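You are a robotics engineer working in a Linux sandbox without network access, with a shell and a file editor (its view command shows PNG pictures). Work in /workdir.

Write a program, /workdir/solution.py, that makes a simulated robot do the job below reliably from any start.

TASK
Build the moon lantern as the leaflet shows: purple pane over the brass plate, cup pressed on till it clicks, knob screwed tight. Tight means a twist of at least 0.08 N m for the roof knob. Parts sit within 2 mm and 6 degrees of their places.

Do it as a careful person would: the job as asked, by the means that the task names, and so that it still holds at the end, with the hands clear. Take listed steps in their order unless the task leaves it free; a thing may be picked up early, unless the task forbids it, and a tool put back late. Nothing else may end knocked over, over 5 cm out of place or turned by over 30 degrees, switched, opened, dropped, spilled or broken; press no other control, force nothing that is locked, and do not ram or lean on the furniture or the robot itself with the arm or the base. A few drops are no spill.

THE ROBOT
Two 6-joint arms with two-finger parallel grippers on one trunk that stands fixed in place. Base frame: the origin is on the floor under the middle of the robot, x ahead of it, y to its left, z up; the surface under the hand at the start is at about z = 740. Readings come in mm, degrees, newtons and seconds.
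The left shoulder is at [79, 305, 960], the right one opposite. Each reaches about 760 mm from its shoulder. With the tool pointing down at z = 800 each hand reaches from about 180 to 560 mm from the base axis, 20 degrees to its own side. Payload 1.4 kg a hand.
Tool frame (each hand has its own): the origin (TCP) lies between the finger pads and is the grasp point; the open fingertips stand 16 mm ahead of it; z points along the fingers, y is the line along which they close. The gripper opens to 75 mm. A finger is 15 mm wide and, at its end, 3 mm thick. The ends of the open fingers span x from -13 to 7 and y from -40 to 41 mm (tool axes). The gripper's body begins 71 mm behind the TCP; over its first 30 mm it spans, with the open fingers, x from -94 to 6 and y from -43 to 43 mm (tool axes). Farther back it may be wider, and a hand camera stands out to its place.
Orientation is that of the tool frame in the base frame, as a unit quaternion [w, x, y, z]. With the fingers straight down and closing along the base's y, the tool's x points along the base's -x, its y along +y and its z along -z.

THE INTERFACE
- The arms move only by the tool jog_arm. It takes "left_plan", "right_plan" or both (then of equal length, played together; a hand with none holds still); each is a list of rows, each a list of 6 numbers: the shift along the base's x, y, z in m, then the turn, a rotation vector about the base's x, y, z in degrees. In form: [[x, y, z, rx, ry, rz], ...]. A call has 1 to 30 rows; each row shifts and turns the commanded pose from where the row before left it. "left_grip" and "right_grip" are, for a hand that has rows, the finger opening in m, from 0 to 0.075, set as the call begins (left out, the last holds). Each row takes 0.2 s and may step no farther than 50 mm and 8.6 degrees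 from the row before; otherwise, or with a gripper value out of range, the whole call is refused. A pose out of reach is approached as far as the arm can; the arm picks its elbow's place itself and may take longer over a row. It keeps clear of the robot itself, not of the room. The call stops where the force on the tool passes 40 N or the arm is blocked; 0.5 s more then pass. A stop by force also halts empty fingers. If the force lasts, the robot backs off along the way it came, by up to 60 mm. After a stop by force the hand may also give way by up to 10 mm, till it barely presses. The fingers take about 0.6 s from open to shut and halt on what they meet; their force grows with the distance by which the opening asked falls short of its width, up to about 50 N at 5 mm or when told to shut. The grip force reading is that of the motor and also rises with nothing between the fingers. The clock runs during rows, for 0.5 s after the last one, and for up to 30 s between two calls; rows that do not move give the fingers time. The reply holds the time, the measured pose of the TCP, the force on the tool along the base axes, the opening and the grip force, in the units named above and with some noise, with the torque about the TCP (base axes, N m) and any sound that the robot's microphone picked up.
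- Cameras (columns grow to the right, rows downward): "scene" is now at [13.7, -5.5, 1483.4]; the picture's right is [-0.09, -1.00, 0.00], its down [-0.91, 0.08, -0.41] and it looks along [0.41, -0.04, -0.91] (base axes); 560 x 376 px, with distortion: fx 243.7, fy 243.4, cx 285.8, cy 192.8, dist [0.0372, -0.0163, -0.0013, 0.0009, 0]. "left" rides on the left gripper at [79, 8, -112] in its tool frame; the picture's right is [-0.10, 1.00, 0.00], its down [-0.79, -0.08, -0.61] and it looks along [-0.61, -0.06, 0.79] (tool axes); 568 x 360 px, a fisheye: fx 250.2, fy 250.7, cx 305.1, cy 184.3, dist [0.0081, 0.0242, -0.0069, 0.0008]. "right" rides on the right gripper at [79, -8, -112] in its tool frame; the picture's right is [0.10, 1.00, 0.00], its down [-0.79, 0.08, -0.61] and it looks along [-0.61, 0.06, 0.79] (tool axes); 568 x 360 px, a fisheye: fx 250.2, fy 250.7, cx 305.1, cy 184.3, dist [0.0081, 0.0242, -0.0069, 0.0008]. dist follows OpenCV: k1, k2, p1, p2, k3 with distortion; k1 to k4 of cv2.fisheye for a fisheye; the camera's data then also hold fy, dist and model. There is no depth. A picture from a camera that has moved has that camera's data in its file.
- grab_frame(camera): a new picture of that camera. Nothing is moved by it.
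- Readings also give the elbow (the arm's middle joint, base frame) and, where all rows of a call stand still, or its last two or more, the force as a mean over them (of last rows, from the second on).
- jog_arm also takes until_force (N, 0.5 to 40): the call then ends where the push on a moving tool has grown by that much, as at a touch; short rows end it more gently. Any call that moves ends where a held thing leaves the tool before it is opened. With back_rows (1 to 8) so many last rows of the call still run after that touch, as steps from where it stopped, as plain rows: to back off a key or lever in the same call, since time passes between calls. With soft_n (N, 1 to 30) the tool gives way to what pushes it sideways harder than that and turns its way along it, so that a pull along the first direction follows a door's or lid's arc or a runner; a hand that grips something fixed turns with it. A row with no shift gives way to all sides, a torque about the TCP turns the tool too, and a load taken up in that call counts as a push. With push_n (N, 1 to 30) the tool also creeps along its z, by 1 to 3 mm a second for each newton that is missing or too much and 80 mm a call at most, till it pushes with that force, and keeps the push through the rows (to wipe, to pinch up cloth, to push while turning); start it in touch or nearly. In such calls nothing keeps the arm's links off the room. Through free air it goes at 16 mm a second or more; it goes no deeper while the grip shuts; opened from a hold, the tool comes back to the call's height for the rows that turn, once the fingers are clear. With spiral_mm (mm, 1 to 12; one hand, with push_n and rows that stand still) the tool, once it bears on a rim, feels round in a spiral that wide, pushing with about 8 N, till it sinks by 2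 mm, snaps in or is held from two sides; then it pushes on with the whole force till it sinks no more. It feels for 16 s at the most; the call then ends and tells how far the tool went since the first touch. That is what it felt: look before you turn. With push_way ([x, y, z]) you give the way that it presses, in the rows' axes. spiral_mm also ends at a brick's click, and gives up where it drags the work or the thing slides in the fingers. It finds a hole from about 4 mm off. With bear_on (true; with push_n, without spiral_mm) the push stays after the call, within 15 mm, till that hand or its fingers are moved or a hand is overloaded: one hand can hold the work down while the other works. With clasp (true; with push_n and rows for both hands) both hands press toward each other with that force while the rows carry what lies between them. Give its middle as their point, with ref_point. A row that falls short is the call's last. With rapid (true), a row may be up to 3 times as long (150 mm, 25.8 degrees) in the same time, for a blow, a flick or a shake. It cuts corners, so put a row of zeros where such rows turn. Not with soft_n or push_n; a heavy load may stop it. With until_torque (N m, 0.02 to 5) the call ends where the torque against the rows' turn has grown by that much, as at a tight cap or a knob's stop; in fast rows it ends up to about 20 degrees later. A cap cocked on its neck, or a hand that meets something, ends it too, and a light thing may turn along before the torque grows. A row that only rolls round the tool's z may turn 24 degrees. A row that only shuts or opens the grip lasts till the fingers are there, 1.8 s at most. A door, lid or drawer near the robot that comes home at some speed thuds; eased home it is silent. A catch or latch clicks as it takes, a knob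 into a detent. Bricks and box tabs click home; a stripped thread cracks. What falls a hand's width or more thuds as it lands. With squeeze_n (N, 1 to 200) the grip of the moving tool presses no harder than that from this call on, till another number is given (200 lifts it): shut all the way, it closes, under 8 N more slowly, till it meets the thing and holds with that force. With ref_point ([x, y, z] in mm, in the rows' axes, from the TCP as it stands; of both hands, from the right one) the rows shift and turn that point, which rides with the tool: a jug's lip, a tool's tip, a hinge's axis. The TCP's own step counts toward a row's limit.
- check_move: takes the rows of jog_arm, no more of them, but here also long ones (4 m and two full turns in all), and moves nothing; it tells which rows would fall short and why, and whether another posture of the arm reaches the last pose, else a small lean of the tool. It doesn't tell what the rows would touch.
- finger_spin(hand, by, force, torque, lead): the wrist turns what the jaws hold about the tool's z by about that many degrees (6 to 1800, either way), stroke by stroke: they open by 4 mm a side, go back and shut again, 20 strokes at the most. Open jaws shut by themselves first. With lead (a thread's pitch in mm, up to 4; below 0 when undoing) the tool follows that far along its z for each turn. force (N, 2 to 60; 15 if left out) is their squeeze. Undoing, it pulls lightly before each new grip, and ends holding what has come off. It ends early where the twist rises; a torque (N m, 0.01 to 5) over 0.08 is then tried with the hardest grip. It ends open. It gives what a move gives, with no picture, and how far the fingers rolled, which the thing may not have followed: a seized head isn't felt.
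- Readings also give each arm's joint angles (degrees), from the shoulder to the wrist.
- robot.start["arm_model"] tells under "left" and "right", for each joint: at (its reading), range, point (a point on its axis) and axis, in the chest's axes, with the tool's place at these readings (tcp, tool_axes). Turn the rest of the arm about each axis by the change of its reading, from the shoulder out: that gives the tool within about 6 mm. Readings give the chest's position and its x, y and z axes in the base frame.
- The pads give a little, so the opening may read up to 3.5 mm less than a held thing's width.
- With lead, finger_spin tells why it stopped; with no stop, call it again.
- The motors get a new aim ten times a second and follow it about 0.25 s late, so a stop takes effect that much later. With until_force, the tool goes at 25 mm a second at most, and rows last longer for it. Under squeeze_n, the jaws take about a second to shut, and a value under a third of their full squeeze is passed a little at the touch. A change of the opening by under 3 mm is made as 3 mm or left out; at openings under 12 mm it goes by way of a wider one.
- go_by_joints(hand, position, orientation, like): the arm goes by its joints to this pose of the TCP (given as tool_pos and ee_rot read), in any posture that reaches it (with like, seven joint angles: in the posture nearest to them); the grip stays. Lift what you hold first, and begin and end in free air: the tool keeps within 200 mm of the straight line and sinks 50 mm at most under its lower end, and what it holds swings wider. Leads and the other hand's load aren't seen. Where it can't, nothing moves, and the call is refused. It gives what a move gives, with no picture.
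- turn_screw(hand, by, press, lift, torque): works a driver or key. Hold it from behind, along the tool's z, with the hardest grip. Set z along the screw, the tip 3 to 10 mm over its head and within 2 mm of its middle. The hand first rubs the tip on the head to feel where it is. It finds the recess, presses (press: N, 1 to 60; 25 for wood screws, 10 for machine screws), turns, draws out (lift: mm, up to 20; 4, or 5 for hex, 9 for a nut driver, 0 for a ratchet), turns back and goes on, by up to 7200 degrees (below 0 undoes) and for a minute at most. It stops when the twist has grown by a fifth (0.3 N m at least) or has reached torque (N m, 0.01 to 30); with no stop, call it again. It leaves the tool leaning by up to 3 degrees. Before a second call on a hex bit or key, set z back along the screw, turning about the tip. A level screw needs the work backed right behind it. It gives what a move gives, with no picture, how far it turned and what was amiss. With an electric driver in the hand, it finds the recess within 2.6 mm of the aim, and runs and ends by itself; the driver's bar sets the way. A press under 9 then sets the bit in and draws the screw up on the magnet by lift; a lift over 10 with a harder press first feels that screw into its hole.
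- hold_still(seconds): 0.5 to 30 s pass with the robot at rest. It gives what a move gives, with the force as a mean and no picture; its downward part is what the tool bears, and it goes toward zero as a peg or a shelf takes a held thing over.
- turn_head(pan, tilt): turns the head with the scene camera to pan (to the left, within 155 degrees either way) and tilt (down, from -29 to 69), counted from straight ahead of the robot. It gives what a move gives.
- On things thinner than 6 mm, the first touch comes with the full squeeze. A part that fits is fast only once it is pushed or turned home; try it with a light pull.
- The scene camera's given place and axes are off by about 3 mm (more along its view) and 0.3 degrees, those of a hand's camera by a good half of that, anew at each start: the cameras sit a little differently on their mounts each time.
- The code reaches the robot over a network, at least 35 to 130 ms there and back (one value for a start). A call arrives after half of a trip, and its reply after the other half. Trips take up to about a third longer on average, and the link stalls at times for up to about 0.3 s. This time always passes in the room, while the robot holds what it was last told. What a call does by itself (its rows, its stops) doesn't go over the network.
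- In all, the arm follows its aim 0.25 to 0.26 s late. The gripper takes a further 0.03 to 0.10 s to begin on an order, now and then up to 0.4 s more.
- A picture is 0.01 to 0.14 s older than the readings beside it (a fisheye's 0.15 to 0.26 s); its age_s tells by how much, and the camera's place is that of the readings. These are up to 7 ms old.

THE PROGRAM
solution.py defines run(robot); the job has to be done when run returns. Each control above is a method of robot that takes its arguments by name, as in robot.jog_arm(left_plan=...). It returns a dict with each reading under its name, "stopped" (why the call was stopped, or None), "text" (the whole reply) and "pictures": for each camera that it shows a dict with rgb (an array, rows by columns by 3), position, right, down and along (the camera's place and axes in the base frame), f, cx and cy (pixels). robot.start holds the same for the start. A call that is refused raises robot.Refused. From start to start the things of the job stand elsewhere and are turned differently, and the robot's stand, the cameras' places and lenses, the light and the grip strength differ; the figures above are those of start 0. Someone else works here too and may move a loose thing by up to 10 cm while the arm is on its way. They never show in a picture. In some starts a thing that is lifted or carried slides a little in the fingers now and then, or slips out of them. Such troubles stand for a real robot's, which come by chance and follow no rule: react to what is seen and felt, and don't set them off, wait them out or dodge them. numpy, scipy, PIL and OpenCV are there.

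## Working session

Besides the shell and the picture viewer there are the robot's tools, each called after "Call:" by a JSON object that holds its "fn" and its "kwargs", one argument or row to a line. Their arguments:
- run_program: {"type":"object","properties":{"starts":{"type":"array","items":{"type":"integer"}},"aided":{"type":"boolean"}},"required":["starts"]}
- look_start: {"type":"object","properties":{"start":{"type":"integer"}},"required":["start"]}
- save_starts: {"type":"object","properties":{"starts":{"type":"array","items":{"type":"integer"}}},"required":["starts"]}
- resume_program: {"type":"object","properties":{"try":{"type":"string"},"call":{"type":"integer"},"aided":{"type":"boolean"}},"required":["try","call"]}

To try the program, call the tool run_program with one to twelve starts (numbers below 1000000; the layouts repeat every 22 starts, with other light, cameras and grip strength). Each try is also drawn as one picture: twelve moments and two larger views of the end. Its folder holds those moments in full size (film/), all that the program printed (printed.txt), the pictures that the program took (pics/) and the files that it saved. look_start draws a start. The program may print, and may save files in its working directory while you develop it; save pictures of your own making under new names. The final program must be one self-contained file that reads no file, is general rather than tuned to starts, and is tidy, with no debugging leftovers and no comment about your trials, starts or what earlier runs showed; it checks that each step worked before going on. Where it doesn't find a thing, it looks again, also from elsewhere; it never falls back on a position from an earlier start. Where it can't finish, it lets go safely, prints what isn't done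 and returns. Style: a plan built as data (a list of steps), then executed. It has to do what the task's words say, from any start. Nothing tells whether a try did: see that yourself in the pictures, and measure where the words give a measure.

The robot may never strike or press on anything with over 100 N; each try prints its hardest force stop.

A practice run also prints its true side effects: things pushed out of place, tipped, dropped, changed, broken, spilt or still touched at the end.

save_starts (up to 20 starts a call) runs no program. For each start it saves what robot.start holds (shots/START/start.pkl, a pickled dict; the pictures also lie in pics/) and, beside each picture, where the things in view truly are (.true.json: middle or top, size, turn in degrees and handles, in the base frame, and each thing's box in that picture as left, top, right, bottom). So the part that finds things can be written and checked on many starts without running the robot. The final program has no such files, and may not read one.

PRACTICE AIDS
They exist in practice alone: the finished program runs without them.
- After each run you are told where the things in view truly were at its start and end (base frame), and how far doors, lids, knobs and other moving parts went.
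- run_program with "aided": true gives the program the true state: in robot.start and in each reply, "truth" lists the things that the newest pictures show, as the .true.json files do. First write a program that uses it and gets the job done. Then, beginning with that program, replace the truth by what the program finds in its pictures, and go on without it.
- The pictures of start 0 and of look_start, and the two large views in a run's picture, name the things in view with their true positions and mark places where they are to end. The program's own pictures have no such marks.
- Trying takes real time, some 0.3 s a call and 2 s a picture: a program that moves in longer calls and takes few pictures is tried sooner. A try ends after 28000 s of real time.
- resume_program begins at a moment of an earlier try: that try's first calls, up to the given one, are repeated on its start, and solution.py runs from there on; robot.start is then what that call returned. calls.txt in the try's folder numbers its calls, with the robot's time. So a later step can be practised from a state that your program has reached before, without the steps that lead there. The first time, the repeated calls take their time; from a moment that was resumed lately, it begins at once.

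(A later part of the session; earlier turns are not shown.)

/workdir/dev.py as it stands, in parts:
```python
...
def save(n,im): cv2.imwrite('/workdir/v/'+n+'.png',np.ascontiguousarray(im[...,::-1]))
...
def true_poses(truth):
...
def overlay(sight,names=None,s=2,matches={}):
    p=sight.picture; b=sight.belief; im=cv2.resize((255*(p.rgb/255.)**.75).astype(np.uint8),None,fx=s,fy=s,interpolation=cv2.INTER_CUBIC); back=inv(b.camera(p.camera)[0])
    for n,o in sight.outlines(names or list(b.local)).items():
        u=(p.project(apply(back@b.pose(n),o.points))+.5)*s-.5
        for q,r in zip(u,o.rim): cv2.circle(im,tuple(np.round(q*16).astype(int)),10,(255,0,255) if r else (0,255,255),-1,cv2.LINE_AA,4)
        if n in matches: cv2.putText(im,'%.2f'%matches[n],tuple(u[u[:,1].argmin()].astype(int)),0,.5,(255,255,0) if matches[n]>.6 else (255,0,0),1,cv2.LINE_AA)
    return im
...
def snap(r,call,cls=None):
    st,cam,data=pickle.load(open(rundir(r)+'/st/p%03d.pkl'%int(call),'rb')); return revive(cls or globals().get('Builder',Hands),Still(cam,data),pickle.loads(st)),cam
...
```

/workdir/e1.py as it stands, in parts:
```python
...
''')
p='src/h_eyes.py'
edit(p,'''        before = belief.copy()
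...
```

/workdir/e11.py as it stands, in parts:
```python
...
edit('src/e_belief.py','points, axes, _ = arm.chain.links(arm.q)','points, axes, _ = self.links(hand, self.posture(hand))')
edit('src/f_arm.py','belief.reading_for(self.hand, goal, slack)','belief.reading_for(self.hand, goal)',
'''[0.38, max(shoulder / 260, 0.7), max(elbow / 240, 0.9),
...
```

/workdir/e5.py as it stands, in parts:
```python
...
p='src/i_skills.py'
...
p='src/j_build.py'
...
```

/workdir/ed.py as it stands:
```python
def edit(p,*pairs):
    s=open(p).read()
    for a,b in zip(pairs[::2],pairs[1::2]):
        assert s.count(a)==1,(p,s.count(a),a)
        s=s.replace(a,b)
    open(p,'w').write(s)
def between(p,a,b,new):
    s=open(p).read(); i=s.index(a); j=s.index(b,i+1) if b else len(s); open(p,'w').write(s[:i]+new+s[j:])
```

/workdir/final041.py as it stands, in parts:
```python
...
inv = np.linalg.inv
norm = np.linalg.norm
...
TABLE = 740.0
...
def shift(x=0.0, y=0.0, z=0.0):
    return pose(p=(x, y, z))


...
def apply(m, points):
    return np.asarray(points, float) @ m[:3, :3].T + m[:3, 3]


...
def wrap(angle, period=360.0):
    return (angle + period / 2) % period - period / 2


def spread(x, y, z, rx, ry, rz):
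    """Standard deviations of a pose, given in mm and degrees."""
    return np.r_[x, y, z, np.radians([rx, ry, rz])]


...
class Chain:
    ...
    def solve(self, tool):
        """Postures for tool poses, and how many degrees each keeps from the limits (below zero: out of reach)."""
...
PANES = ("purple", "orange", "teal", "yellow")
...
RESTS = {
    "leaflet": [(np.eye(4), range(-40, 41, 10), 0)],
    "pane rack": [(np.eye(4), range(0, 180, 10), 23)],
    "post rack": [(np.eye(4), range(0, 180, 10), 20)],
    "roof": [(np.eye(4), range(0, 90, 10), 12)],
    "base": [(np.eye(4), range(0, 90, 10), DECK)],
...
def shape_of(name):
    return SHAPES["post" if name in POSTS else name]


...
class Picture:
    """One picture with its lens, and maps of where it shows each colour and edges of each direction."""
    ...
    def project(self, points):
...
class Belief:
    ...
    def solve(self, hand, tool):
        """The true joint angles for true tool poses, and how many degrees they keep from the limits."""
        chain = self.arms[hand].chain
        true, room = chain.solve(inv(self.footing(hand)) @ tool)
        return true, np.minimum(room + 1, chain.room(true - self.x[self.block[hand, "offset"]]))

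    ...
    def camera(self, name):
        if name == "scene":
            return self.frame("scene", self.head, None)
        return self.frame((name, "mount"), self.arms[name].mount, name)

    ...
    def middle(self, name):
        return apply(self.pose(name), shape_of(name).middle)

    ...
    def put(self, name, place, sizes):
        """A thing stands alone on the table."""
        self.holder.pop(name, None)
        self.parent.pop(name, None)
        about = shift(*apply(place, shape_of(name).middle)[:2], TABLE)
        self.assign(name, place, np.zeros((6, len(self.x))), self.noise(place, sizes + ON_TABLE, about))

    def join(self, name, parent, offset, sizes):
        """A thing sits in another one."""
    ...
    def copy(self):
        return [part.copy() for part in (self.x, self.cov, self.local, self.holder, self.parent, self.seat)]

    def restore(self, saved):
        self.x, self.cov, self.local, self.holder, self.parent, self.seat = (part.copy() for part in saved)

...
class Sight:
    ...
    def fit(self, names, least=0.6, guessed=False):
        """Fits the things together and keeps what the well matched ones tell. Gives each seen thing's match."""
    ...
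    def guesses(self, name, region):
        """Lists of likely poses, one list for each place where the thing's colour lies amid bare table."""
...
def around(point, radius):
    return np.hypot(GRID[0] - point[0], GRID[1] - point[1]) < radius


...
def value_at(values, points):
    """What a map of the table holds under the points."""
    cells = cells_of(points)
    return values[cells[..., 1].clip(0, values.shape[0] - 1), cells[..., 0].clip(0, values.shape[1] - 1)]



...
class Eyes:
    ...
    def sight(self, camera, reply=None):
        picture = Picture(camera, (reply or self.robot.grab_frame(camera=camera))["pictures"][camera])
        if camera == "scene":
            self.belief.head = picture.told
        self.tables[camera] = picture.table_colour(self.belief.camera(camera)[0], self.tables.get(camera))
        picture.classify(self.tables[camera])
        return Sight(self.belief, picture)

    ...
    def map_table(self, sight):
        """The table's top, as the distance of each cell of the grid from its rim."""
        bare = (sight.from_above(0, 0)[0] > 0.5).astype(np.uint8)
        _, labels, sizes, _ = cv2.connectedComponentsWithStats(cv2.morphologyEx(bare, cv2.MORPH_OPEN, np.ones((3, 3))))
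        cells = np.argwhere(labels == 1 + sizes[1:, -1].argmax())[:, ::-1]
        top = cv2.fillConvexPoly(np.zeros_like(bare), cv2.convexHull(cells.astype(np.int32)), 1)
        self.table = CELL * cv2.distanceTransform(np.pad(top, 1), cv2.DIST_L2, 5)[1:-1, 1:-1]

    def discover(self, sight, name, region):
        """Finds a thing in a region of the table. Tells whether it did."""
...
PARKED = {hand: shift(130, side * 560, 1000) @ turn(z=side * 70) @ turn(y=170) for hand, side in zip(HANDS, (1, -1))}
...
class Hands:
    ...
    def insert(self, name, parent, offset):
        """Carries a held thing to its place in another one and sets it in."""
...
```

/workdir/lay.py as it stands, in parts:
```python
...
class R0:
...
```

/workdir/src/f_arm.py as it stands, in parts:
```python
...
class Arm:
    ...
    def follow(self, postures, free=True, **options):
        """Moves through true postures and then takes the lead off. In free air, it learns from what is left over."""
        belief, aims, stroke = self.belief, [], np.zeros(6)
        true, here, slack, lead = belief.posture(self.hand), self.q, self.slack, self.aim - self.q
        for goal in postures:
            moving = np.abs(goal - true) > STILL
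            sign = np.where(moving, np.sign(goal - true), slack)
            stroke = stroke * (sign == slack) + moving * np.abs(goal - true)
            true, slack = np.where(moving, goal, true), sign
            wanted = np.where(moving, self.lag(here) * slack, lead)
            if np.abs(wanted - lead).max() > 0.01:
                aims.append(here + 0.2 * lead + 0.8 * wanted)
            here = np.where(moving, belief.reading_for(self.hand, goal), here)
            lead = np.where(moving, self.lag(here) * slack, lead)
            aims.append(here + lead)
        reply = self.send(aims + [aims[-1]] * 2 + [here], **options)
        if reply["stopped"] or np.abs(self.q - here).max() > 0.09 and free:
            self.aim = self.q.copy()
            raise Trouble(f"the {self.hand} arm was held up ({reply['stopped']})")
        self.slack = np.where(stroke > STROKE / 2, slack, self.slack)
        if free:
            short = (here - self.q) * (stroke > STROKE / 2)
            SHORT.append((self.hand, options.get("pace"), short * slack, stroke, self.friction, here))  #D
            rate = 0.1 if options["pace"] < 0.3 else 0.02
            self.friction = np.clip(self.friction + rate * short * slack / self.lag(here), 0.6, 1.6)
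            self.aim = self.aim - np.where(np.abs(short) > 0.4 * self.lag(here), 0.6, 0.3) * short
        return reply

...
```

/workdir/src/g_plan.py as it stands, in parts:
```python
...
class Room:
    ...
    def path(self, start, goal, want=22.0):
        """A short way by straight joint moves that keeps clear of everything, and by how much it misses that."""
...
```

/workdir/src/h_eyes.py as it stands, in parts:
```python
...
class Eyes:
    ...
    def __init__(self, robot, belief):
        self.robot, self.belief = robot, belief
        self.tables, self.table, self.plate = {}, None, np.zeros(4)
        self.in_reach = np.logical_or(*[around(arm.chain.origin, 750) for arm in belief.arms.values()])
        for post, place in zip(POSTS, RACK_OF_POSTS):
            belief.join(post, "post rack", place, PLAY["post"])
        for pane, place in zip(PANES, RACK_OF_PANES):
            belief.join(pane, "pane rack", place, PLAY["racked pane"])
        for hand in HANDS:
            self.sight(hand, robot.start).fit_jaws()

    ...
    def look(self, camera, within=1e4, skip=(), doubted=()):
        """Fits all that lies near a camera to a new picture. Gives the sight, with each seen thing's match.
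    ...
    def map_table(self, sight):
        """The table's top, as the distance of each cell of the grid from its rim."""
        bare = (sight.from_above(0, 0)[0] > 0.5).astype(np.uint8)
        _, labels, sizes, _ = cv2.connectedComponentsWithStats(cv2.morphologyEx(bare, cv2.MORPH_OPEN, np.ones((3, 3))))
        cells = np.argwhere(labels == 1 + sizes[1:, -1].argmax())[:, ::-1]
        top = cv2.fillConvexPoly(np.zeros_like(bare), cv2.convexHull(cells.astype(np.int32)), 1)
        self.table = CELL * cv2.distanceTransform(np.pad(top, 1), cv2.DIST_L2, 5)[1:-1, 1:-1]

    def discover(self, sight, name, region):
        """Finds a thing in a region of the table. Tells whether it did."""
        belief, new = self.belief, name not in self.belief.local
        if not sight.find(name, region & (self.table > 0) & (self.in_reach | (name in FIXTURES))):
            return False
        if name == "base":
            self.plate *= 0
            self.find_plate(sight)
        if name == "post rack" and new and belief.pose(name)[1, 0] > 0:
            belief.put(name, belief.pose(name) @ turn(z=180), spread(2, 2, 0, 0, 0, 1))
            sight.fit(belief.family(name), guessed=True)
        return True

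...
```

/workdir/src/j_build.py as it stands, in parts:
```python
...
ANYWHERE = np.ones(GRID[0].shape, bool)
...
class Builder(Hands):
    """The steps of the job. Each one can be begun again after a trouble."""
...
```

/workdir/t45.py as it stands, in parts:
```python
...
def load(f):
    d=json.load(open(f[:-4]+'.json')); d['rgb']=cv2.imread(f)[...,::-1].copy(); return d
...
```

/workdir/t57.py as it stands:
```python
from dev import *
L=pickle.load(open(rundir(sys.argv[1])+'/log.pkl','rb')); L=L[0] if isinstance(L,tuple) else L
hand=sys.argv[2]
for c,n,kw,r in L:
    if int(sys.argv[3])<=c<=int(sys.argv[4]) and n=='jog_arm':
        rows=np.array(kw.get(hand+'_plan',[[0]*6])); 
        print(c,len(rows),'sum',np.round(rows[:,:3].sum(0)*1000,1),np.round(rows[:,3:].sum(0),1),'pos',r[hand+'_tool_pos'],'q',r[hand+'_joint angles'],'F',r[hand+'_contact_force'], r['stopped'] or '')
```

```bash
cd /workdir; ls runs/041_start131/pics | head -30 | tr '\n' ' '; ls runs/041_start131/pics | wc -l; head -40 runs/041_start131/calls.txt | tr '\n' ';'; cat lay.py
```

```text
000_left.json 000_left.png 000_right.json 000_right.png 000_scene.json 000_scene.png 005_scene.json 005_scene.png 008_scene.json 008_scene.png 010_scene.json 010_scene.png 012_left.json 012_left.png 015_left.json 015_left.png 019_right.json 019_right.png 022_right.json 022_right.png 026_scene.json 026_scene.png 028_scene.json 028_scene.png 030_scene.json 030_scene.png 033_left.json 033_left.png 035_left.json 035_left.png 158
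1 3.7 s jog_arm;2 7.1 s jog_arm;3 8.3 s turn_head;4 8.4 s grab_frame;5 13.7 s turn_head;6 13.9 s grab_frame;7 16.4 s turn_head;8 16.5 s grab_frame;9 20.3 s jog_arm;10 20.4 s grab_frame;11 24.0 s jog_arm;12 24.1 s grab_frame;13 29.4 s jog_arm;14 32.4 s jog_arm;15 32.5 s grab_frame;16 36.0 s jog_arm;17 36.1 s grab_frame;18 41.3 s jog_arm;19 42.7 s turn_head;20 42.8 s grab_frame;21 44.8 s turn_head;22 44.9 s grab_frame;23 47.3 s turn_head;24 47.4 s grab_frame;25 54.0 s jog_arm;26 54.1 s grab_frame;27 57.6 s jog_arm;28 57.7 s grab_frame;29 62.0 s jog_arm;30 66.0 s jog_arm;31 66.1 s grab_frame;32 70.5 s jog_arm;33 75.9 s jog_arm;34 76.0 s grab_frame;35 81.5 s jog_arm;36 85.6 s jog_arm;37 85.7 s grab_frame;38 90.2 s jog_arm;39 97.0 s jog_arm;40 97.8 s jog_arm;from dev import *
class R0:
    def __init__(s,st): s.start=st
    def grab_frame(s,camera): return s.start
def layout(k,cls=None):
    st=pickle.load(open(f'shots/{k}/start.pkl','rb')); h=(cls or globals().get('Builder',Hands))(R0(st)); b=h.belief
    S=h.eyes.sight('scene'); h.eyes.map_table(S)
    th={}
    for f in sorted(glob.glob(f'shots/{k}/pics/*.true.json')):
        for t in json.load(open(f))['things']: th[t['name']]=t
    TP=true_poses([t for t in th.values() if t['name'] not in('grooved post','lantern pane')])
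    for n,p in TP.items(): b.put(n,p,spread(1,1,0,0,0,1))
    h.eyes.discover(S,"leaflet",ANYWHERE)
    for a in h.arms.values(): a.q=a.aim=b.solve(a.hand,PARKED[a.hand])[0]
    h.S=S
    return h,b
def plan_view(h,extra=(),heat=None):
    b=h.belief; im=np.dstack([(h.eyes.table>0)*v for v in (60,110,60)]).astype(np.uint8)
    if heat is not None: im[...,2]=heat
    im=cv2.resize(im,None,fx=2,fy=2,interpolation=cv2.INTER_NEAREST)
    for place,shape,c in [(b.pose(n),shape_of(n),(255,255,255) if n!='base' else (255,160,0)) for n in b.local]+[(p,s,(255,0,0)) for p,s in extra]:
        cells=(apply(place,np.vstack(shape.corners))[:,:2]-[GRID[0][0,0],GRID[1][0,0]])/2
        cv2.polylines(im,[cv2.convexHull(np.rint(cells).astype(np.int32))],True,c,1)
    return np.ascontiguousarray(im[60:680,30:360].transpose(1,0,2)[::-1,::-1])
if __name__=='__main__':
    for k in range(22):
        h,b=layout(k); o=[]
        for n in POSTS+PANES+('cup','candle','crown','roof','knob','base'):
            if n=='base': b.join('cup','base',shift(z=DECK),PLAY['cup'])
            c=[pick_costs(b,n,hd) for hd in HANDS] if n in b.local else [np.array([-1.])]*2
            o.append(n[:2]+':'+'/'.join('%d'%np.isfinite(x).sum() for x in c))
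        print(k,'edge',GRID[0][175,(h.eyes.table[175]>0).argmax()],'leaflet' in b.local,' '.join(o))
```

View /workdir/runs/041_start131/film.png

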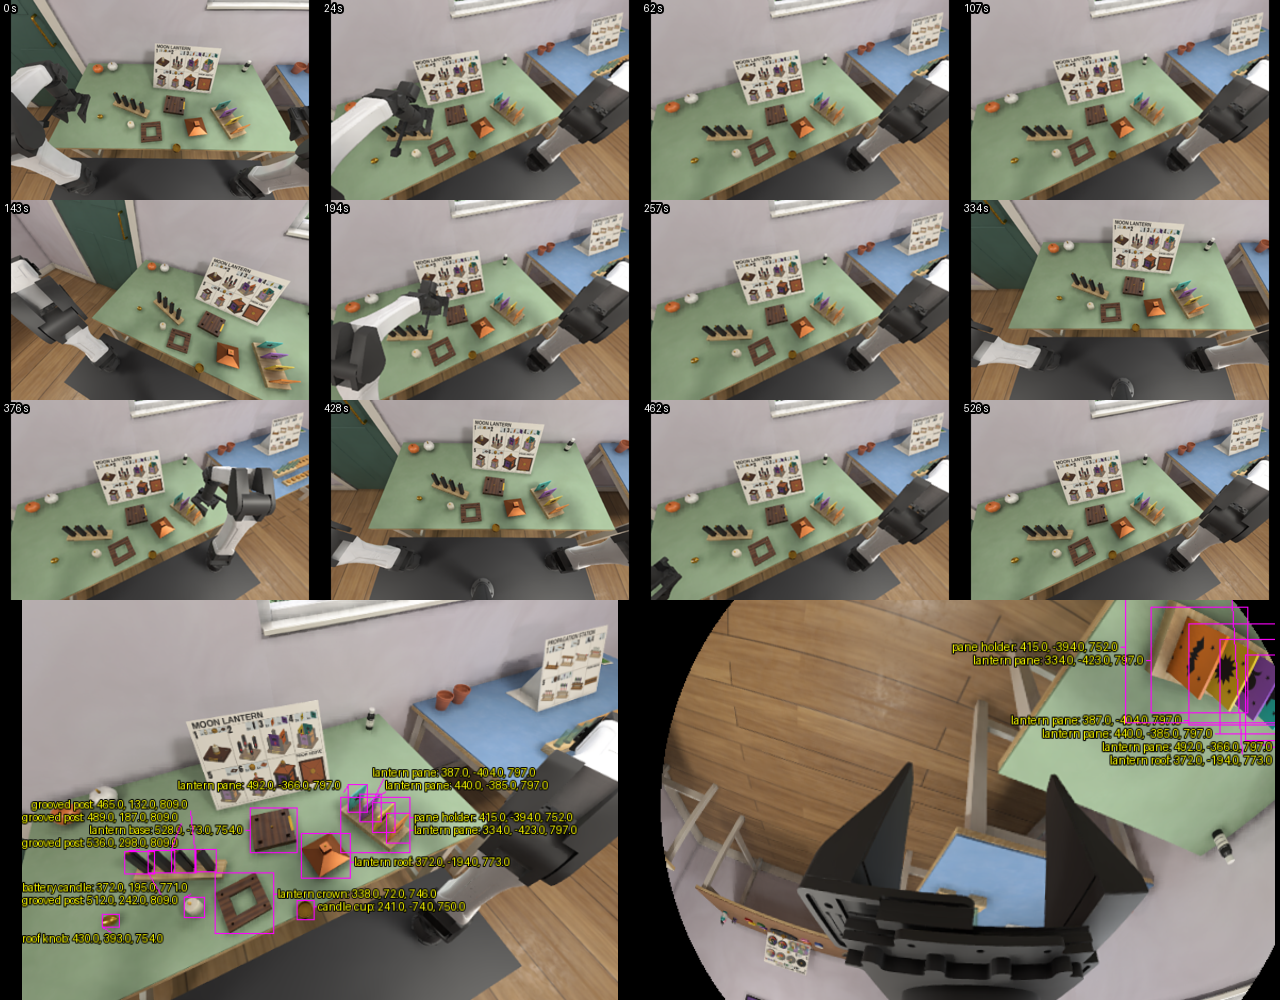

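Call:
{"fn": "save_starts", "kwargs": {
  "starts": [131]
}}

```text
shots/131: start.pkl, pics/000_scene.true.json, pics/000_right.true.json, pics/000_left.true.json
```

```bash
cd /workdir && cat runs/041_start131/pics/005_scene.json; ls shots | tr '\n' ' '; cat > t59.py <<'E'
from lay import *
from PIL import Image
def pic(f):
    j=json.load(open(f+'.json')); j['rgb']=np.array(Image.open(f+'.png').convert('RGB')); return j
st=pickle.load(open('shots/131/start.pkl','rb')); h=Builder(R0(st)); b=h.belief
for a in h.arms.values(): a.q=a.aim=b.solve(a.hand,PARKED[a.hand])[0]
ims=[]
for k,f in enumerate(('005','008','010')):
    S=h.eyes.sight('scene',{'pictures':{'scene':pic('runs/041_start131/pics/%s_scene'%f)}})
    if k==0: h.eyes.map_table(S)
    print(f,{n:h.eyes.discover(S,n,ANYWHERE) for n in RESTS if n not in b.local})
    print('table',value_at(h.eyes.table,np.array([241.,-74])),'knob',b.middle('knob'))
    print([[p[:2,3].round() for p in g] for g in S.guesses('cup',ANYWHERE&(h.eyes.table>0))])
    sv=b.copy(); b.put('cup',shift(241,-74,TABLE),spread(6,6,0,0,0,12)); m=S.fit(['cup'],.4,guessed=True); print(m,b.middle('cup'))
    u=S.picture.project(apply(inv(b.camera('scene')[0]),b.middle('cup'))).astype(int)
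    ims.append(np.vstack([overlay(S,['cup'],s=6)[6*(u[1]-30):6*(u[1]+30),6*(u[0]-40):6*(u[0]+40)],cv2.resize(np.dstack([S.picture.colour[c] for c in (4,0,1)])[u[1]-30:u[1]+30,u[0]-40:u[0]+40]*255,None,fx=6,fy=6,interpolation=0).astype(np.uint8)])); b.restore(sv)
save('a',np.hstack(ims))
E
python t59.py
```

```text
{"position": [18.2, 0.1, 1487.2], "right": [0.001, -1.0, 0.0], "down": [-0.8837, -0.0009, -0.4681], "along": [0.4681, 0.0005, -0.8837], "f": 251.6, "cx": 285.8, "cy": 192.8, "fy": 251.3, "dist": [0.0372, -0.0163, -0.0013, 0.0009, 0], "model": "radial", "age_s": 0.026}0 1 10 11 12 13 131 14 15 16 17 18 19 2 20 21 3 4 5 6 7 8 9 005 {'leaflet': True, 'pane rack': True, 'post rack': True, 'roof': True, 'base': True, 'crown': True, 'cup': False, 'candle': True, 'knob': True}
table 0.0 knob [432.99 391.83 754.  ]
[[array([264., -76.])], [array([484., 664.])], [array([440., 660.])]]
{'cup': np.float64(0.9130255264696074)} [241.06 -73.72 750.  ]
008 {'cup': False}
table 0.0 knob [432.99 391.83 754.  ]
[[array([264., -76.])], [array([488., 664.])], [array([440., 656.])]]
{'cup': np.float64(0.8617888693071782)} [240.49 -73.07 750.  ]
010 {'cup': False}
table 0.0 knob [432.99 391.83 754.  ]
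[[array([264., -76.])]]
{'cup': np.float64(0.9112568577797919)} [241.87 -73.53 750.  ]
```

```bash
cd /workdir && python - <<'E'
import sys; sys.path.insert(0,'/workdir')
from ed import *
edit('src/h_eyes.py',
'''        self.tables, self.table, self.plate = {}, None, np.zeros(4)
''','''        self.tables, self.table, self.ground, self.plate = {}, None, None, np.zeros(4)
''',
'''        """The table's top, as the distance of each cell of the grid from its rim."""''',
'''        """The table's top, as the distance of each cell of the grid from its rim, and the ground to search, a little wider."""''',
'''cv2.DIST_L2, 5)[1:-1, 1:-1]
''','''cv2.DIST_L2, 5)[1:-1, 1:-1]
        self.ground = cv2.dilate(top, np.ones((15, 15))) > 0
''',
'region & (self.table > 0) & (','region & self.ground & (')
E
sed -i 's/(h.eyes.table>0))\])/h.eyes.ground)])/' t59.py; python t59.py | head -3
cat > t60.py <<'E'
from dev import *
from multiprocessing import Pool
def one(d):
    try: L=pickle.load(open(d+'/log.pkl','rb')); h,cam=snap(d[5:],4)
    except Exception as e: return d,'-'
    b=h.belief; h.eyes.in_reach=np.logical_or(*[around(arm.chain.origin, 750) for arm in b.arms.values()])
    T=true_poses([t for t in L[3][3]['truth'] if t['name'] not in('grooved post','lantern pane')])
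    S=h.eyes.look('scene'); h.eyes.map_table(S); o=[]
    for n in RESTS:
        if not h.eyes.discover(S,n,ANYWHERE): o.append(n+' MISSED')
        elif n in T:
            e=norm((b.middle(n)-apply(T[n],shape_of(n).middle))[:2])
            if e>14: o.append('%s off %d'%(n,e))
            if value_at(h.eyes.table,b.middle(n))<14: o.append('%s rim %d'%(n,value_at(h.eyes.table,b.middle(n))))
    return d,o
print(os.cpu_count())
with Pool(4) as p:
    R=p.map(one,sorted(glob.glob('runs/03[3-9]_*')))
print(len(R),[r for r in R if r[1]])
E
time python t60.py
```

```text
005 {'leaflet': True, 'pane rack': True, 'post rack': True, 'roof': True, 'base': True, 'crown': True, 'cup': True, 'candle': True, 'knob': True}
table 0.0 knob [436.13 402.6  754.  ]
[[array([240., -76.])], [array([484., 664.])], [array([440., 660.])]]
2
59 [('runs/033_start60', ['pane rack MISSED']), ('runs/034_start45', ['pane rack MISSED']), ('runs/034_start61', ['knob MISSED']), ('runs/034_start65', ['cup rim 0']), ('runs/035_start79', ['pane rack MISSED']), ('runs/035_start82', ['pane rack MISSED']), ('runs/036_start86', '-'), ('runs/037_start101', ['pane rack MISSED']), ('runs/037_start102', ['knob off 14']), ('runs/037_start104', ['pane rack MISSED']), ('runs/037_start105', ['knob MISSED']), ('runs/037_start109', ['cup rim 0', 'knob off 14']), ('runs/038_start101', ['pane rack MISSED']), ('runs/039_start105', ['knob MISSED']), ('runs/039_start115', ['knob off 19']), ('runs/039_start126', ['pane rack MISSED'])]
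real	3m55.095s
user	7m42.212s
sys	0m1.468s
```

```bash
cd /workdir && grep -H -B6 "held up (None)" runs/03[0-9]*/notes.txt | cut -c1-150; cat runs/041_start138/printed.txt; awk '{print $1,$2,$4}' runs/041_start138/calls.txt | sed -n 95,135p | tr '\n' ';'; grep -n turn_head runs/041_start138/calls.txt
```

```text
runs/030_start4/notes.txt-[85]    press 3 [-0.7,0.3,2.5,-0.1,1.1,0.3] base(327,2,754/-174/0)
runs/030_start4/notes.txt-[86]    press 5 [-0.4,0.0,-1.1,-0.2,1.0,0.2] base(327,2,754/-174/0)
runs/030_start4/notes.txt-[90]    after base(327,2,754/-174/0)
runs/030_start4/notes.txt-[90] ==== MARK mount candle cpu 20
runs/030_start4/notes.txt-[90] PLAN post 1 1.98 left 10.0
runs/030_start4/notes.txt-[90] travel left [561.0,249.0,903.0] 2 0
runs/030_start4/notes.txt:[91] TROUBLE the left arm was held up (None) 
--
runs/035_start86/notes.txt-[419]    >> jog_arm ['the left forearm leant on something, up to 15 N']
runs/035_start86/notes.txt-[419]   width 23.1
runs/035_start86/notes.txt-[419] TROUBLE the fingers missed the knob 
runs/035_start86/notes.txt-[420]    >> jog_arm ['the left forearm leant on something, up to 14 N']
runs/035_start86/notes.txt-[421]    >> jog_arm ['the left forearm leant on something, up to 13 N']
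runs/035_start86/notes.txt-[421] travel left [130.0,560.0,1000.0] 1 0
runs/035_start86/notes.txt:[422] TROUBLE the left arm was held up (None) 
Trying to raise post 1 of 4: the left arm was held up (None).
The lantern is built.
95 217.8 grab_frame;96 223.5 jog_arm;97 223.6 grab_frame;98 225.7 jog_arm;99 225.8 grab_frame;100 228.3 jog_arm;101 228.3 grab_frame;102 233.1 jog_arm;103 237.7 jog_arm;104 237.8 grab_frame;105 238.9 jog_arm;106 240.9 jog_arm;107 241.0 grab_frame;108 248.1 jog_arm;109 251.9 jog_arm;110 252.0 grab_frame;111 256.8 jog_arm;112 256.9 grab_frame;113 261.9 jog_arm;114 266.5 jog_arm;115 266.6 grab_frame;116 268.9 jog_arm;117 271.1 jog_arm;118 272.7 jog_arm;119 274.3 jog_arm;120 275.9 jog_arm;121 277.1 jog_arm;122 278.1 jog_arm;123 280.5 jog_arm;124 280.6 grab_frame;125 285.8 jog_arm;126 285.9 grab_frame;127 288.3 jog_arm;128 288.4 grab_frame;129 291.4 jog_arm;130 291.4 grab_frame;131 295.6 jog_arm;132 299.6 jog_arm;133 299.7 grab_frame;134 300.9 jog_arm;135 303.3 jog_arm;3:3 9.8 s turn_head
94:94 217.7 s turn_head
```

View /workdir/runs/041_start138/film.png

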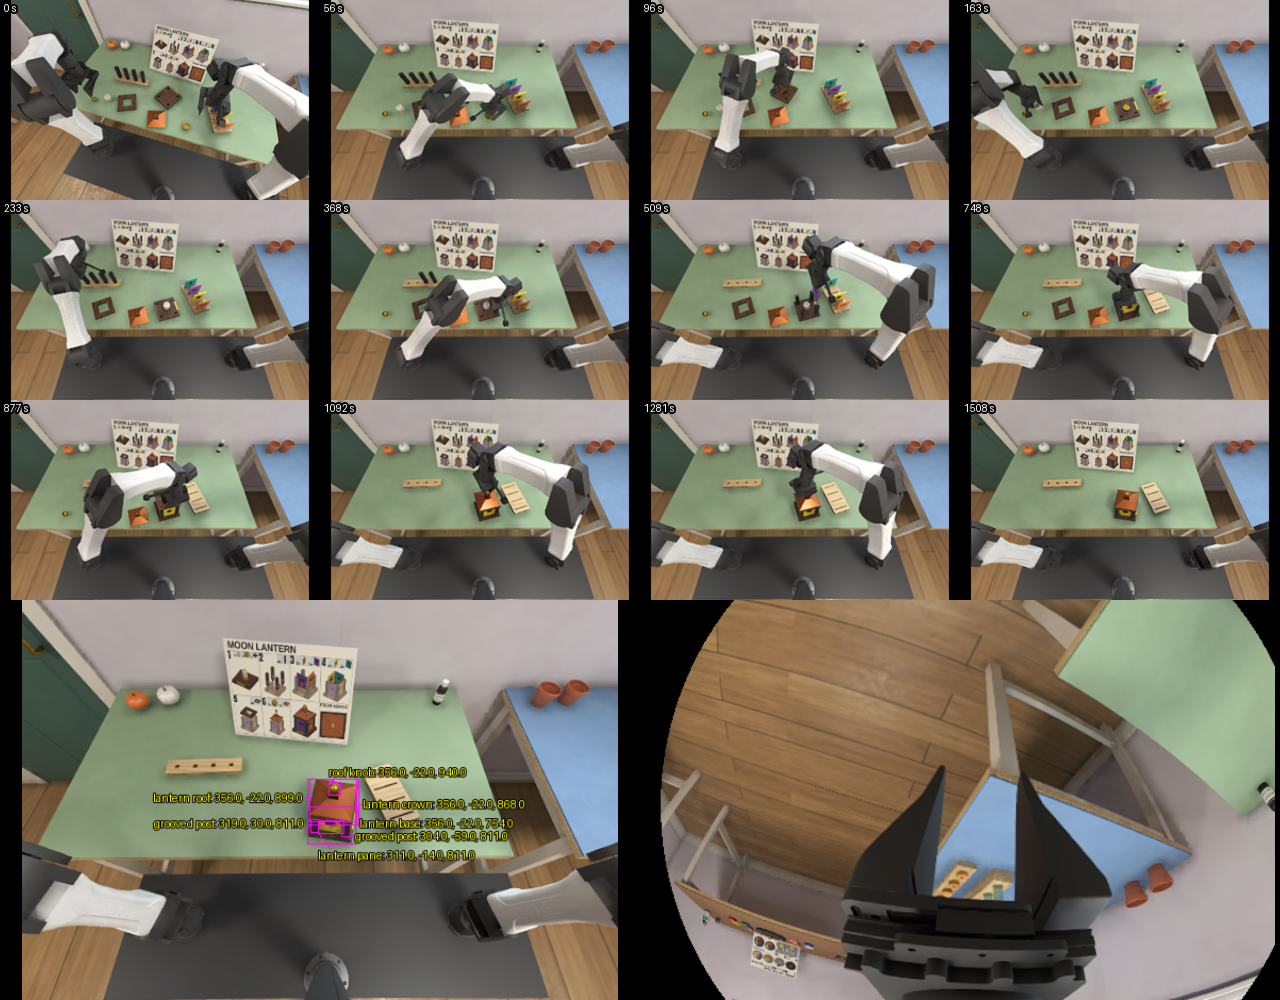

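```bash
cd /workdir && python t57.py 030_start4 left 88 93; awk '{print $1,$2,$4}' runs/041_start138/calls.txt | sed -n 84,95p | tr '\n' ';'; cat > solution.py <<'E'
def run(robot):
    print(robot.start["text"])
    print(robot.hold_still(seconds=1)["text"][:420])
E
```

```text
88 1 sum [0. 0. 0.] [0. 0. 0.] pos [325.2, -8.7, 810.1] q [48.4, 38.2, 0.0, 92.3, 39.6, 89.8, 8.3] F [-0.4, -0.4, -1.1] 
89 12 sum [-4.6  4.1 51.8] [-0.  -0.1 -0.1] pos [319.5, -3.2, 859.0] q [48.5, 32.9, 0.0, 89.0, 48.8, 89.8, 8.2] F [-0.4, 0.2, -1.8] 
91 26 sum [241.2 248.6  43. ] [  0.3   1.8 128.8] pos [588.1, 243.8, 914.9] q [4.4, 59.2, 0.0, 30.4, 81.6, 99.6, 92.8] F [-14.3, 1.9, -3.9] 
92 1 sum [0. 0. 0.] [0. 0. 0.] pos [589.6, 243.8, 917.0] q [4.4, 59.2, 0.0, 30.0, 81.6, 99.6, 92.8] F [-15.5, 2.6, -5.6] 
93 1 sum [0. 0. 0.] [0. 0. 0.] pos [589.6, 243.8, 917.0] q [4.4, 59.2, 0.0, 30.0, 81.6, 99.6, 92.8] F [-15.3, 2.0, -6.6] 
84 193.4 jog_arm;85 195.0 jog_arm;86 196.6 jog_arm;87 198.2 jog_arm;88 199.3 jog_arm;89 200.3 jog_arm;90 203.3 jog_arm;91 203.4 grab_frame;92 210.8 jog_arm;93 216.6 jog_arm;94 217.7 turn_head;95 217.8 grab_frame;
```

Call:
{"fn": "resume_program", "kwargs": {
  "try": "041_start138",
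  "call": 91,
  "aided": true
}}

```text
start 138: the program ran to its end; ended at 205 s after 1 calls; force stops 0; side effects: none; picture: runs/043_start138/film.png
truly, at the start (base frame, mm): lantern base middle [486.0, 122.0, 754.0], turned 61.0 degrees; battery candle middle [359.0, 499.0, 771.0], turned 10.0 degrees; grooved post middle [550.0, 503.0, 809.0], turned -87.0 degrees; grooved post middle [553.0, 443.0, 809.0], turned 3.0 degrees; grooved post middle [556.0, 383.0, 809.0], turned -87.0 degrees; grooved post middle [560.0, 323.0, 809.0], turned 3.0 degrees; lantern pane middle [466.0, -198.0, 797.0], turned -70.0 degrees; lantern pane middle [361.0, -236.0, 797.0], turned -70.0 degrees; lantern pane middle [519.0, -179.0, 797.0], turned -70.0 degrees; lantern pane middle [413.0, -217.0, 797.0], turned -70.0 degrees; lantern crown middle [372.0, 373.0, 746.0], turned 24.0 degrees; lantern roof middle [312.0, 149.0, 773.0], turned -164.0 degrees; candle cup middle [316.0, -36.0, 750.0], turned 4.0 degrees; roof knob middle [332.0, 588.0, 754.0], turned 5.0 degrees; pane holder middle [442.0, -207.0, 752.0], turned -70.0 degrees; post holder middle [555.0, 413.0, 750.0], turned -87.0 degrees
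truly, at the end (base frame, mm): lantern base middle [360.0, -23.0, 754.0], turned 16.0 degrees; battery candle middle [359.0, -23.0, 802.0], turned -62.0 degrees; grooved post middle [550.0, 503.0, 809.0], turned -87.0 degrees; grooved post middle [553.0, 443.0, 809.0], turned 3.0 degrees; lantern pane middle [466.0, -198.0, 797.0], turned -70.0 degrees; lantern pane middle [361.0, -236.0, 797.0], turned -70.0 degrees; lantern pane middle [519.0, -179.0, 797.0], turned -70.0 degrees; lantern pane middle [413.0, -217.0, 797.0], turned -70.0 degrees; lantern roof middle [312.0, 149.0, 773.0], turned -164.0 degrees; candle cup middle [360.0, -23.0, 772.0], turned -6.0 degrees; roof knob middle [332.0, 588.0, 754.0], turned 5.0 degrees; pane holder middle [442.0, -207.0, 752.0], turned -70.0 degrees; leaflet middle [781.0, 116.0, 873.0], turned -97.0 degrees
taken
time_s: 205.0
left_tool_pos: [358.1, -16.6, 863.6]
left_ee_rot: [0.081, 0.372, 0.924, -0.033]
left_contact_force: [-2.5, 2.9, -0.9]
left_mean force: [-2.68, 2.31, -1.1]
left_ft_torque: [-0.01, 0.0, 0.04]
left_width: 48.6
left_gripper_force: 0.0
left_joint angles: [46.6, 40.1, 0.0, 76.0, 53.9, 90.4, 2.6]
left_elbow: [191.1, 162.0, 1162.0]
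right_tool_pos: [128.4, -562.7, 1003.5]
right_ee_rot: [0.064, 0.58, 0.81, -0.063
```

Call:
{"fn": "resume_program", "kwargs": {
  "try": "041_start138",
  "call": 92,
  "aided": true
}}

```text
start 138: the program ran to its end; ended at 212 s after 1 calls; force stops 0; side effects: none; picture: runs/044_start138/film.png
truly, at the start (base frame, mm): lantern base middle [486.0, 122.0, 754.0], turned 61.0 degrees; battery candle middle [359.0, 499.0, 771.0], turned 10.0 degrees; grooved post middle [550.0, 503.0, 809.0], turned -87.0 degrees; grooved post middle [553.0, 443.0, 809.0], turned 3.0 degrees; grooved post middle [556.0, 383.0, 809.0], turned -87.0 degrees; grooved post middle [560.0, 323.0, 809.0], turned 3.0 degrees; lantern pane middle [466.0, -198.0, 797.0], turned -70.0 degrees; lantern pane middle [361.0, -236.0, 797.0], turned -70.0 degrees; lantern pane middle [519.0, -179.0, 797.0], turned -70.0 degrees; lantern pane middle [413.0, -217.0, 797.0], turned -70.0 degrees; lantern crown middle [372.0, 373.0, 746.0], turned 24.0 degrees; lantern roof middle [312.0, 149.0, 773.0], turned -164.0 degrees; candle cup middle [316.0, -36.0, 750.0], turned 4.0 degrees; roof knob middle [332.0, 588.0, 754.0], turned 5.0 degrees; pane holder middle [442.0, -207.0, 752.0], turned -70.0 degrees; post holder middle [555.0, 413.0, 750.0], turned -87.0 degrees
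truly, at the end (base frame, mm): lantern base middle [360.0, -23.0, 754.0], turned 16.0 degrees; battery candle middle [359.0, -23.0, 802.0], turned -62.0 degrees; grooved post middle [550.0, 503.0, 809.0], turned -87.0 degrees; grooved post middle [553.0, 443.0, 809.0], turned 3.0 degrees; grooved post middle [556.0, 383.0, 809.0], turned -87.0 degrees; grooved post middle [560.0, 323.0, 809.0], turned 3.0 degrees; lantern pane middle [466.0, -198.0, 797.0], turned -70.0 degrees; lantern pane middle [361.0, -236.0, 797.0], turned -70.0 degrees; lantern pane middle [519.0, -179.0, 797.0], turned -70.0 degrees; lantern pane middle [413.0, -217.0, 797.0], turned -70.0 degrees; lantern crown middle [372.0, 373.0, 746.0], turned 24.0 degrees; lantern roof middle [312.0, 149.0, 773.0], turned -164.0 degrees; candle cup middle [360.0, -23.0, 772.0], turned -6.0 degrees; roof knob middle [332.0, 588.0, 754.0], turned 5.0 degrees; post holder middle [555.0, 413.0, 750.0], turned -87.0 degrees; leaflet middle [781.0, 116.0, 873.0], turned -97.0 degrees
time_s: 210.8
left_tool_pos: [556.6, 469.5, 881.4]
left_ee_rot: [-0.231, 0.676, -0.646, -0.268]
left_contact_force: [-7.5, -0.8, -2.9]
left_ft_torque: [-0.03, -0.1, 0.02]
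left_width: 37.6
left_gripper_force: 0.0
left_joint angles: [-10.4, 65.5, 0.0, 29.1, 81.1, 131.3, 80.7]
left_elbow: [316.0, 347.1, 1068.9]
right_tool_pos: [128.4, -562.6, 1003.6]
right_ee_rot: [0.064, 0.58, 0.81, -0.063]
right_contact_force: [0.2, -1.2, -0.6]
right_ft_torque: [-0.01, 0.02, 0.0]
right_width: 75.0
right_gripper_force: 0.0
right_joint angles: [-74.3, 0.1, 0.0, 98.2, 71.4, 91.1, -3.1]
right_elbow: [66.0, -320.0, 1223.9]
left joints allow a turn about the tool's z of: [0.0, -30.0]
chest position: [0.1, -0.2, 960.0]
chest axes: [[1.0, 0.0, 0.0], [0.0, 1.0, 0.0], [0.0, 0.0, 1.0]]
head pan, tilt: [0.0, 62.0]
time_s: 212.4
left_tool_pos: [556.7, 469.4, 881.7]
left_ee_rot: [-0.231, 0.676, -0.646, -0.268]
left_contact_force: [-6.2, -1.2, -2.3]
left_mean force: [-6.71, -0.63, -2.47]
left_ft_torque: [-0.04, -0.1, -0.01]
left_width: 37.6
left_gripper_force: 0.0
left_joint angles: [-10.4, 65.5, 0.0, 29.1, 81.1, 131.3, 80.6]
left_elbow: [316.0, 347.1, 1068.9]
right_tool_pos: [128.4, -562.6, 1003.6]
right_ee_rot: [0.064, 0.58, 0.
```

```bash
cd /workdir && cat > ends.py <<'E'
# ends.py RUN start:x,y,yaw ...  crops of the last film frame round the lantern, with the pane colours due
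from dev import *
from PIL import Image
ims=[]
for a in sys.argv[2:]:
    s,v=a.split(':'); x,y,yaw=map(float,v.split(',')); d='runs/%s_start%s'%(sys.argv[1],s)
    j=json.load(open(sorted(glob.glob(d+'/pics/*_scene.json'))[-1])); j['rgb']=np.array(Image.open(sorted(glob.glob(d+'/film/*.png'))[-1]).convert('RGB'))
    p=Picture('scene',j); u=p.project(apply(inv(p.told),[x,y,840])).astype(int)
    im=np.ascontiguousarray(cv2.resize((255*(p.rgb[u[1]-45:u[1]+50,u[0]-44:u[0]+44]/255.)**.7).astype(np.uint8),None,fx=3,fy=3,interpolation=cv2.INTER_CUBIC))
    due=[n for k,n in sorted(enumerate(PANES),key=lambda e:(yaw-90+90*e[0])%360) if abs(wrap(yaw-90+90*k-180))<62]
    cv2.putText(im,s+' '+'|'.join(due),(3,16),0,.6,(0,0,0),2); ims.append(im)
while len(ims)%6: ims.append(ims[0]*0)
save('a',np.vstack([np.hstack(ims[i:i+6]) for i in range(0,len(ims),6)]))
E
python ends.py 041 130:299,-54,-137 132:293,-54,-10 133:330,-13,158 134:347,-36,160 135:318,-67,171 136:373,-16,143 137:392,-23,175 138:356,-22,-9 139:420,40,81 140:376,-8,73 141:370,-11,-117
```

```text
(no output)
```

View /workdir/v/a.png

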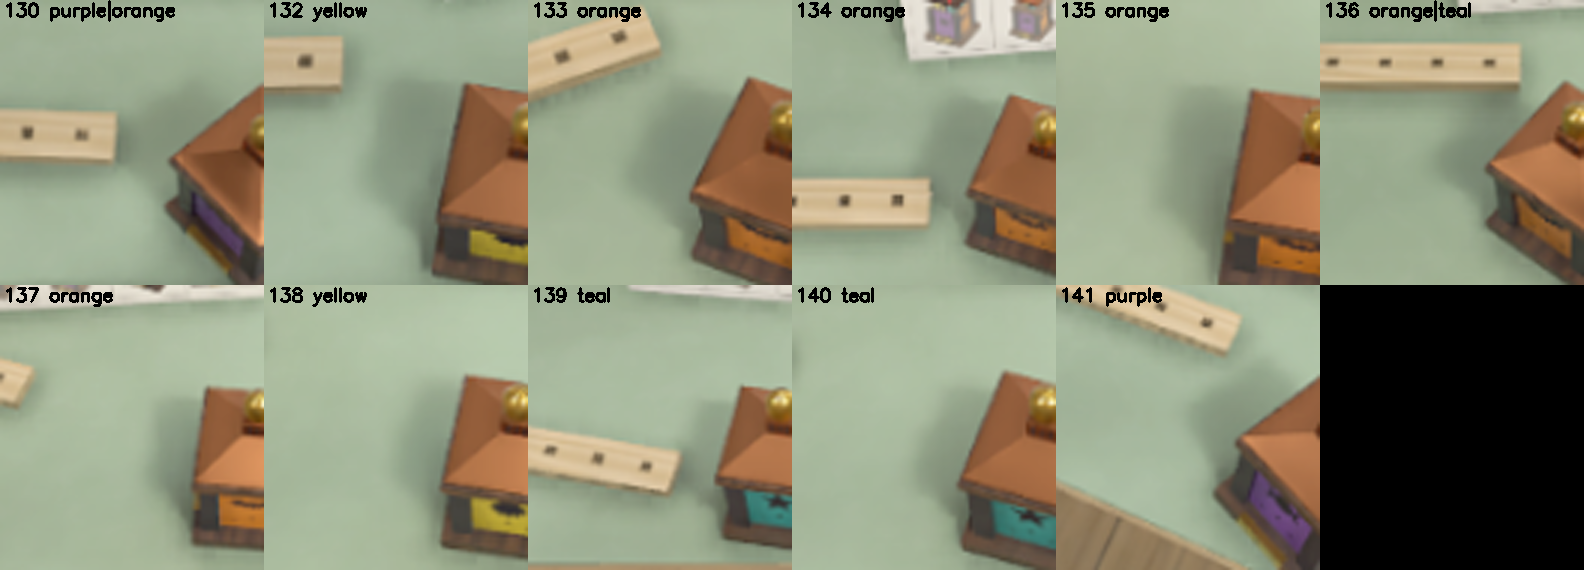

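```bash
cd /workdir; python - <<'E'
import sys; sys.path.insert(0,'/workdir')
from ed import *
edit('src/f_arm.py','''f"the {self.hand} arm was held up ({reply['stopped']})"''','''f"the {self.hand} arm {reply['stopped'] or 'came to rest off its aim'}"''')
E
grep -h ">> jog_arm \['stop" runs/03*/notes.txt | sed "s/.*\['//; s/[0-9]\+/N/g" | sort | uniq -c; ls v | head -50 | tr '\n' ' '
```

```text
      1 stopped in row N (left hand): the arm was blocked; the commanded pose is now the measured one']
      3 stopped in row N (left hand): the held thing left the tool; the commanded pose is now the measured one']
      2 stopped in row N (left hand): the torque grew by the amount asked; the commanded pose is now the measured one']
      1 stopped in row N (right hand): the arm was blocked; the commanded pose is now the measured one']
      4 stopped in row N (right hand): the held thing left the tool; the commanded pose is now the measured one']
     15 stopped in row N (right hand): the torque grew by the amount asked; the commanded pose is now the measured one']
a.png b.png m0.png m1.png m2.png m3.png 
```

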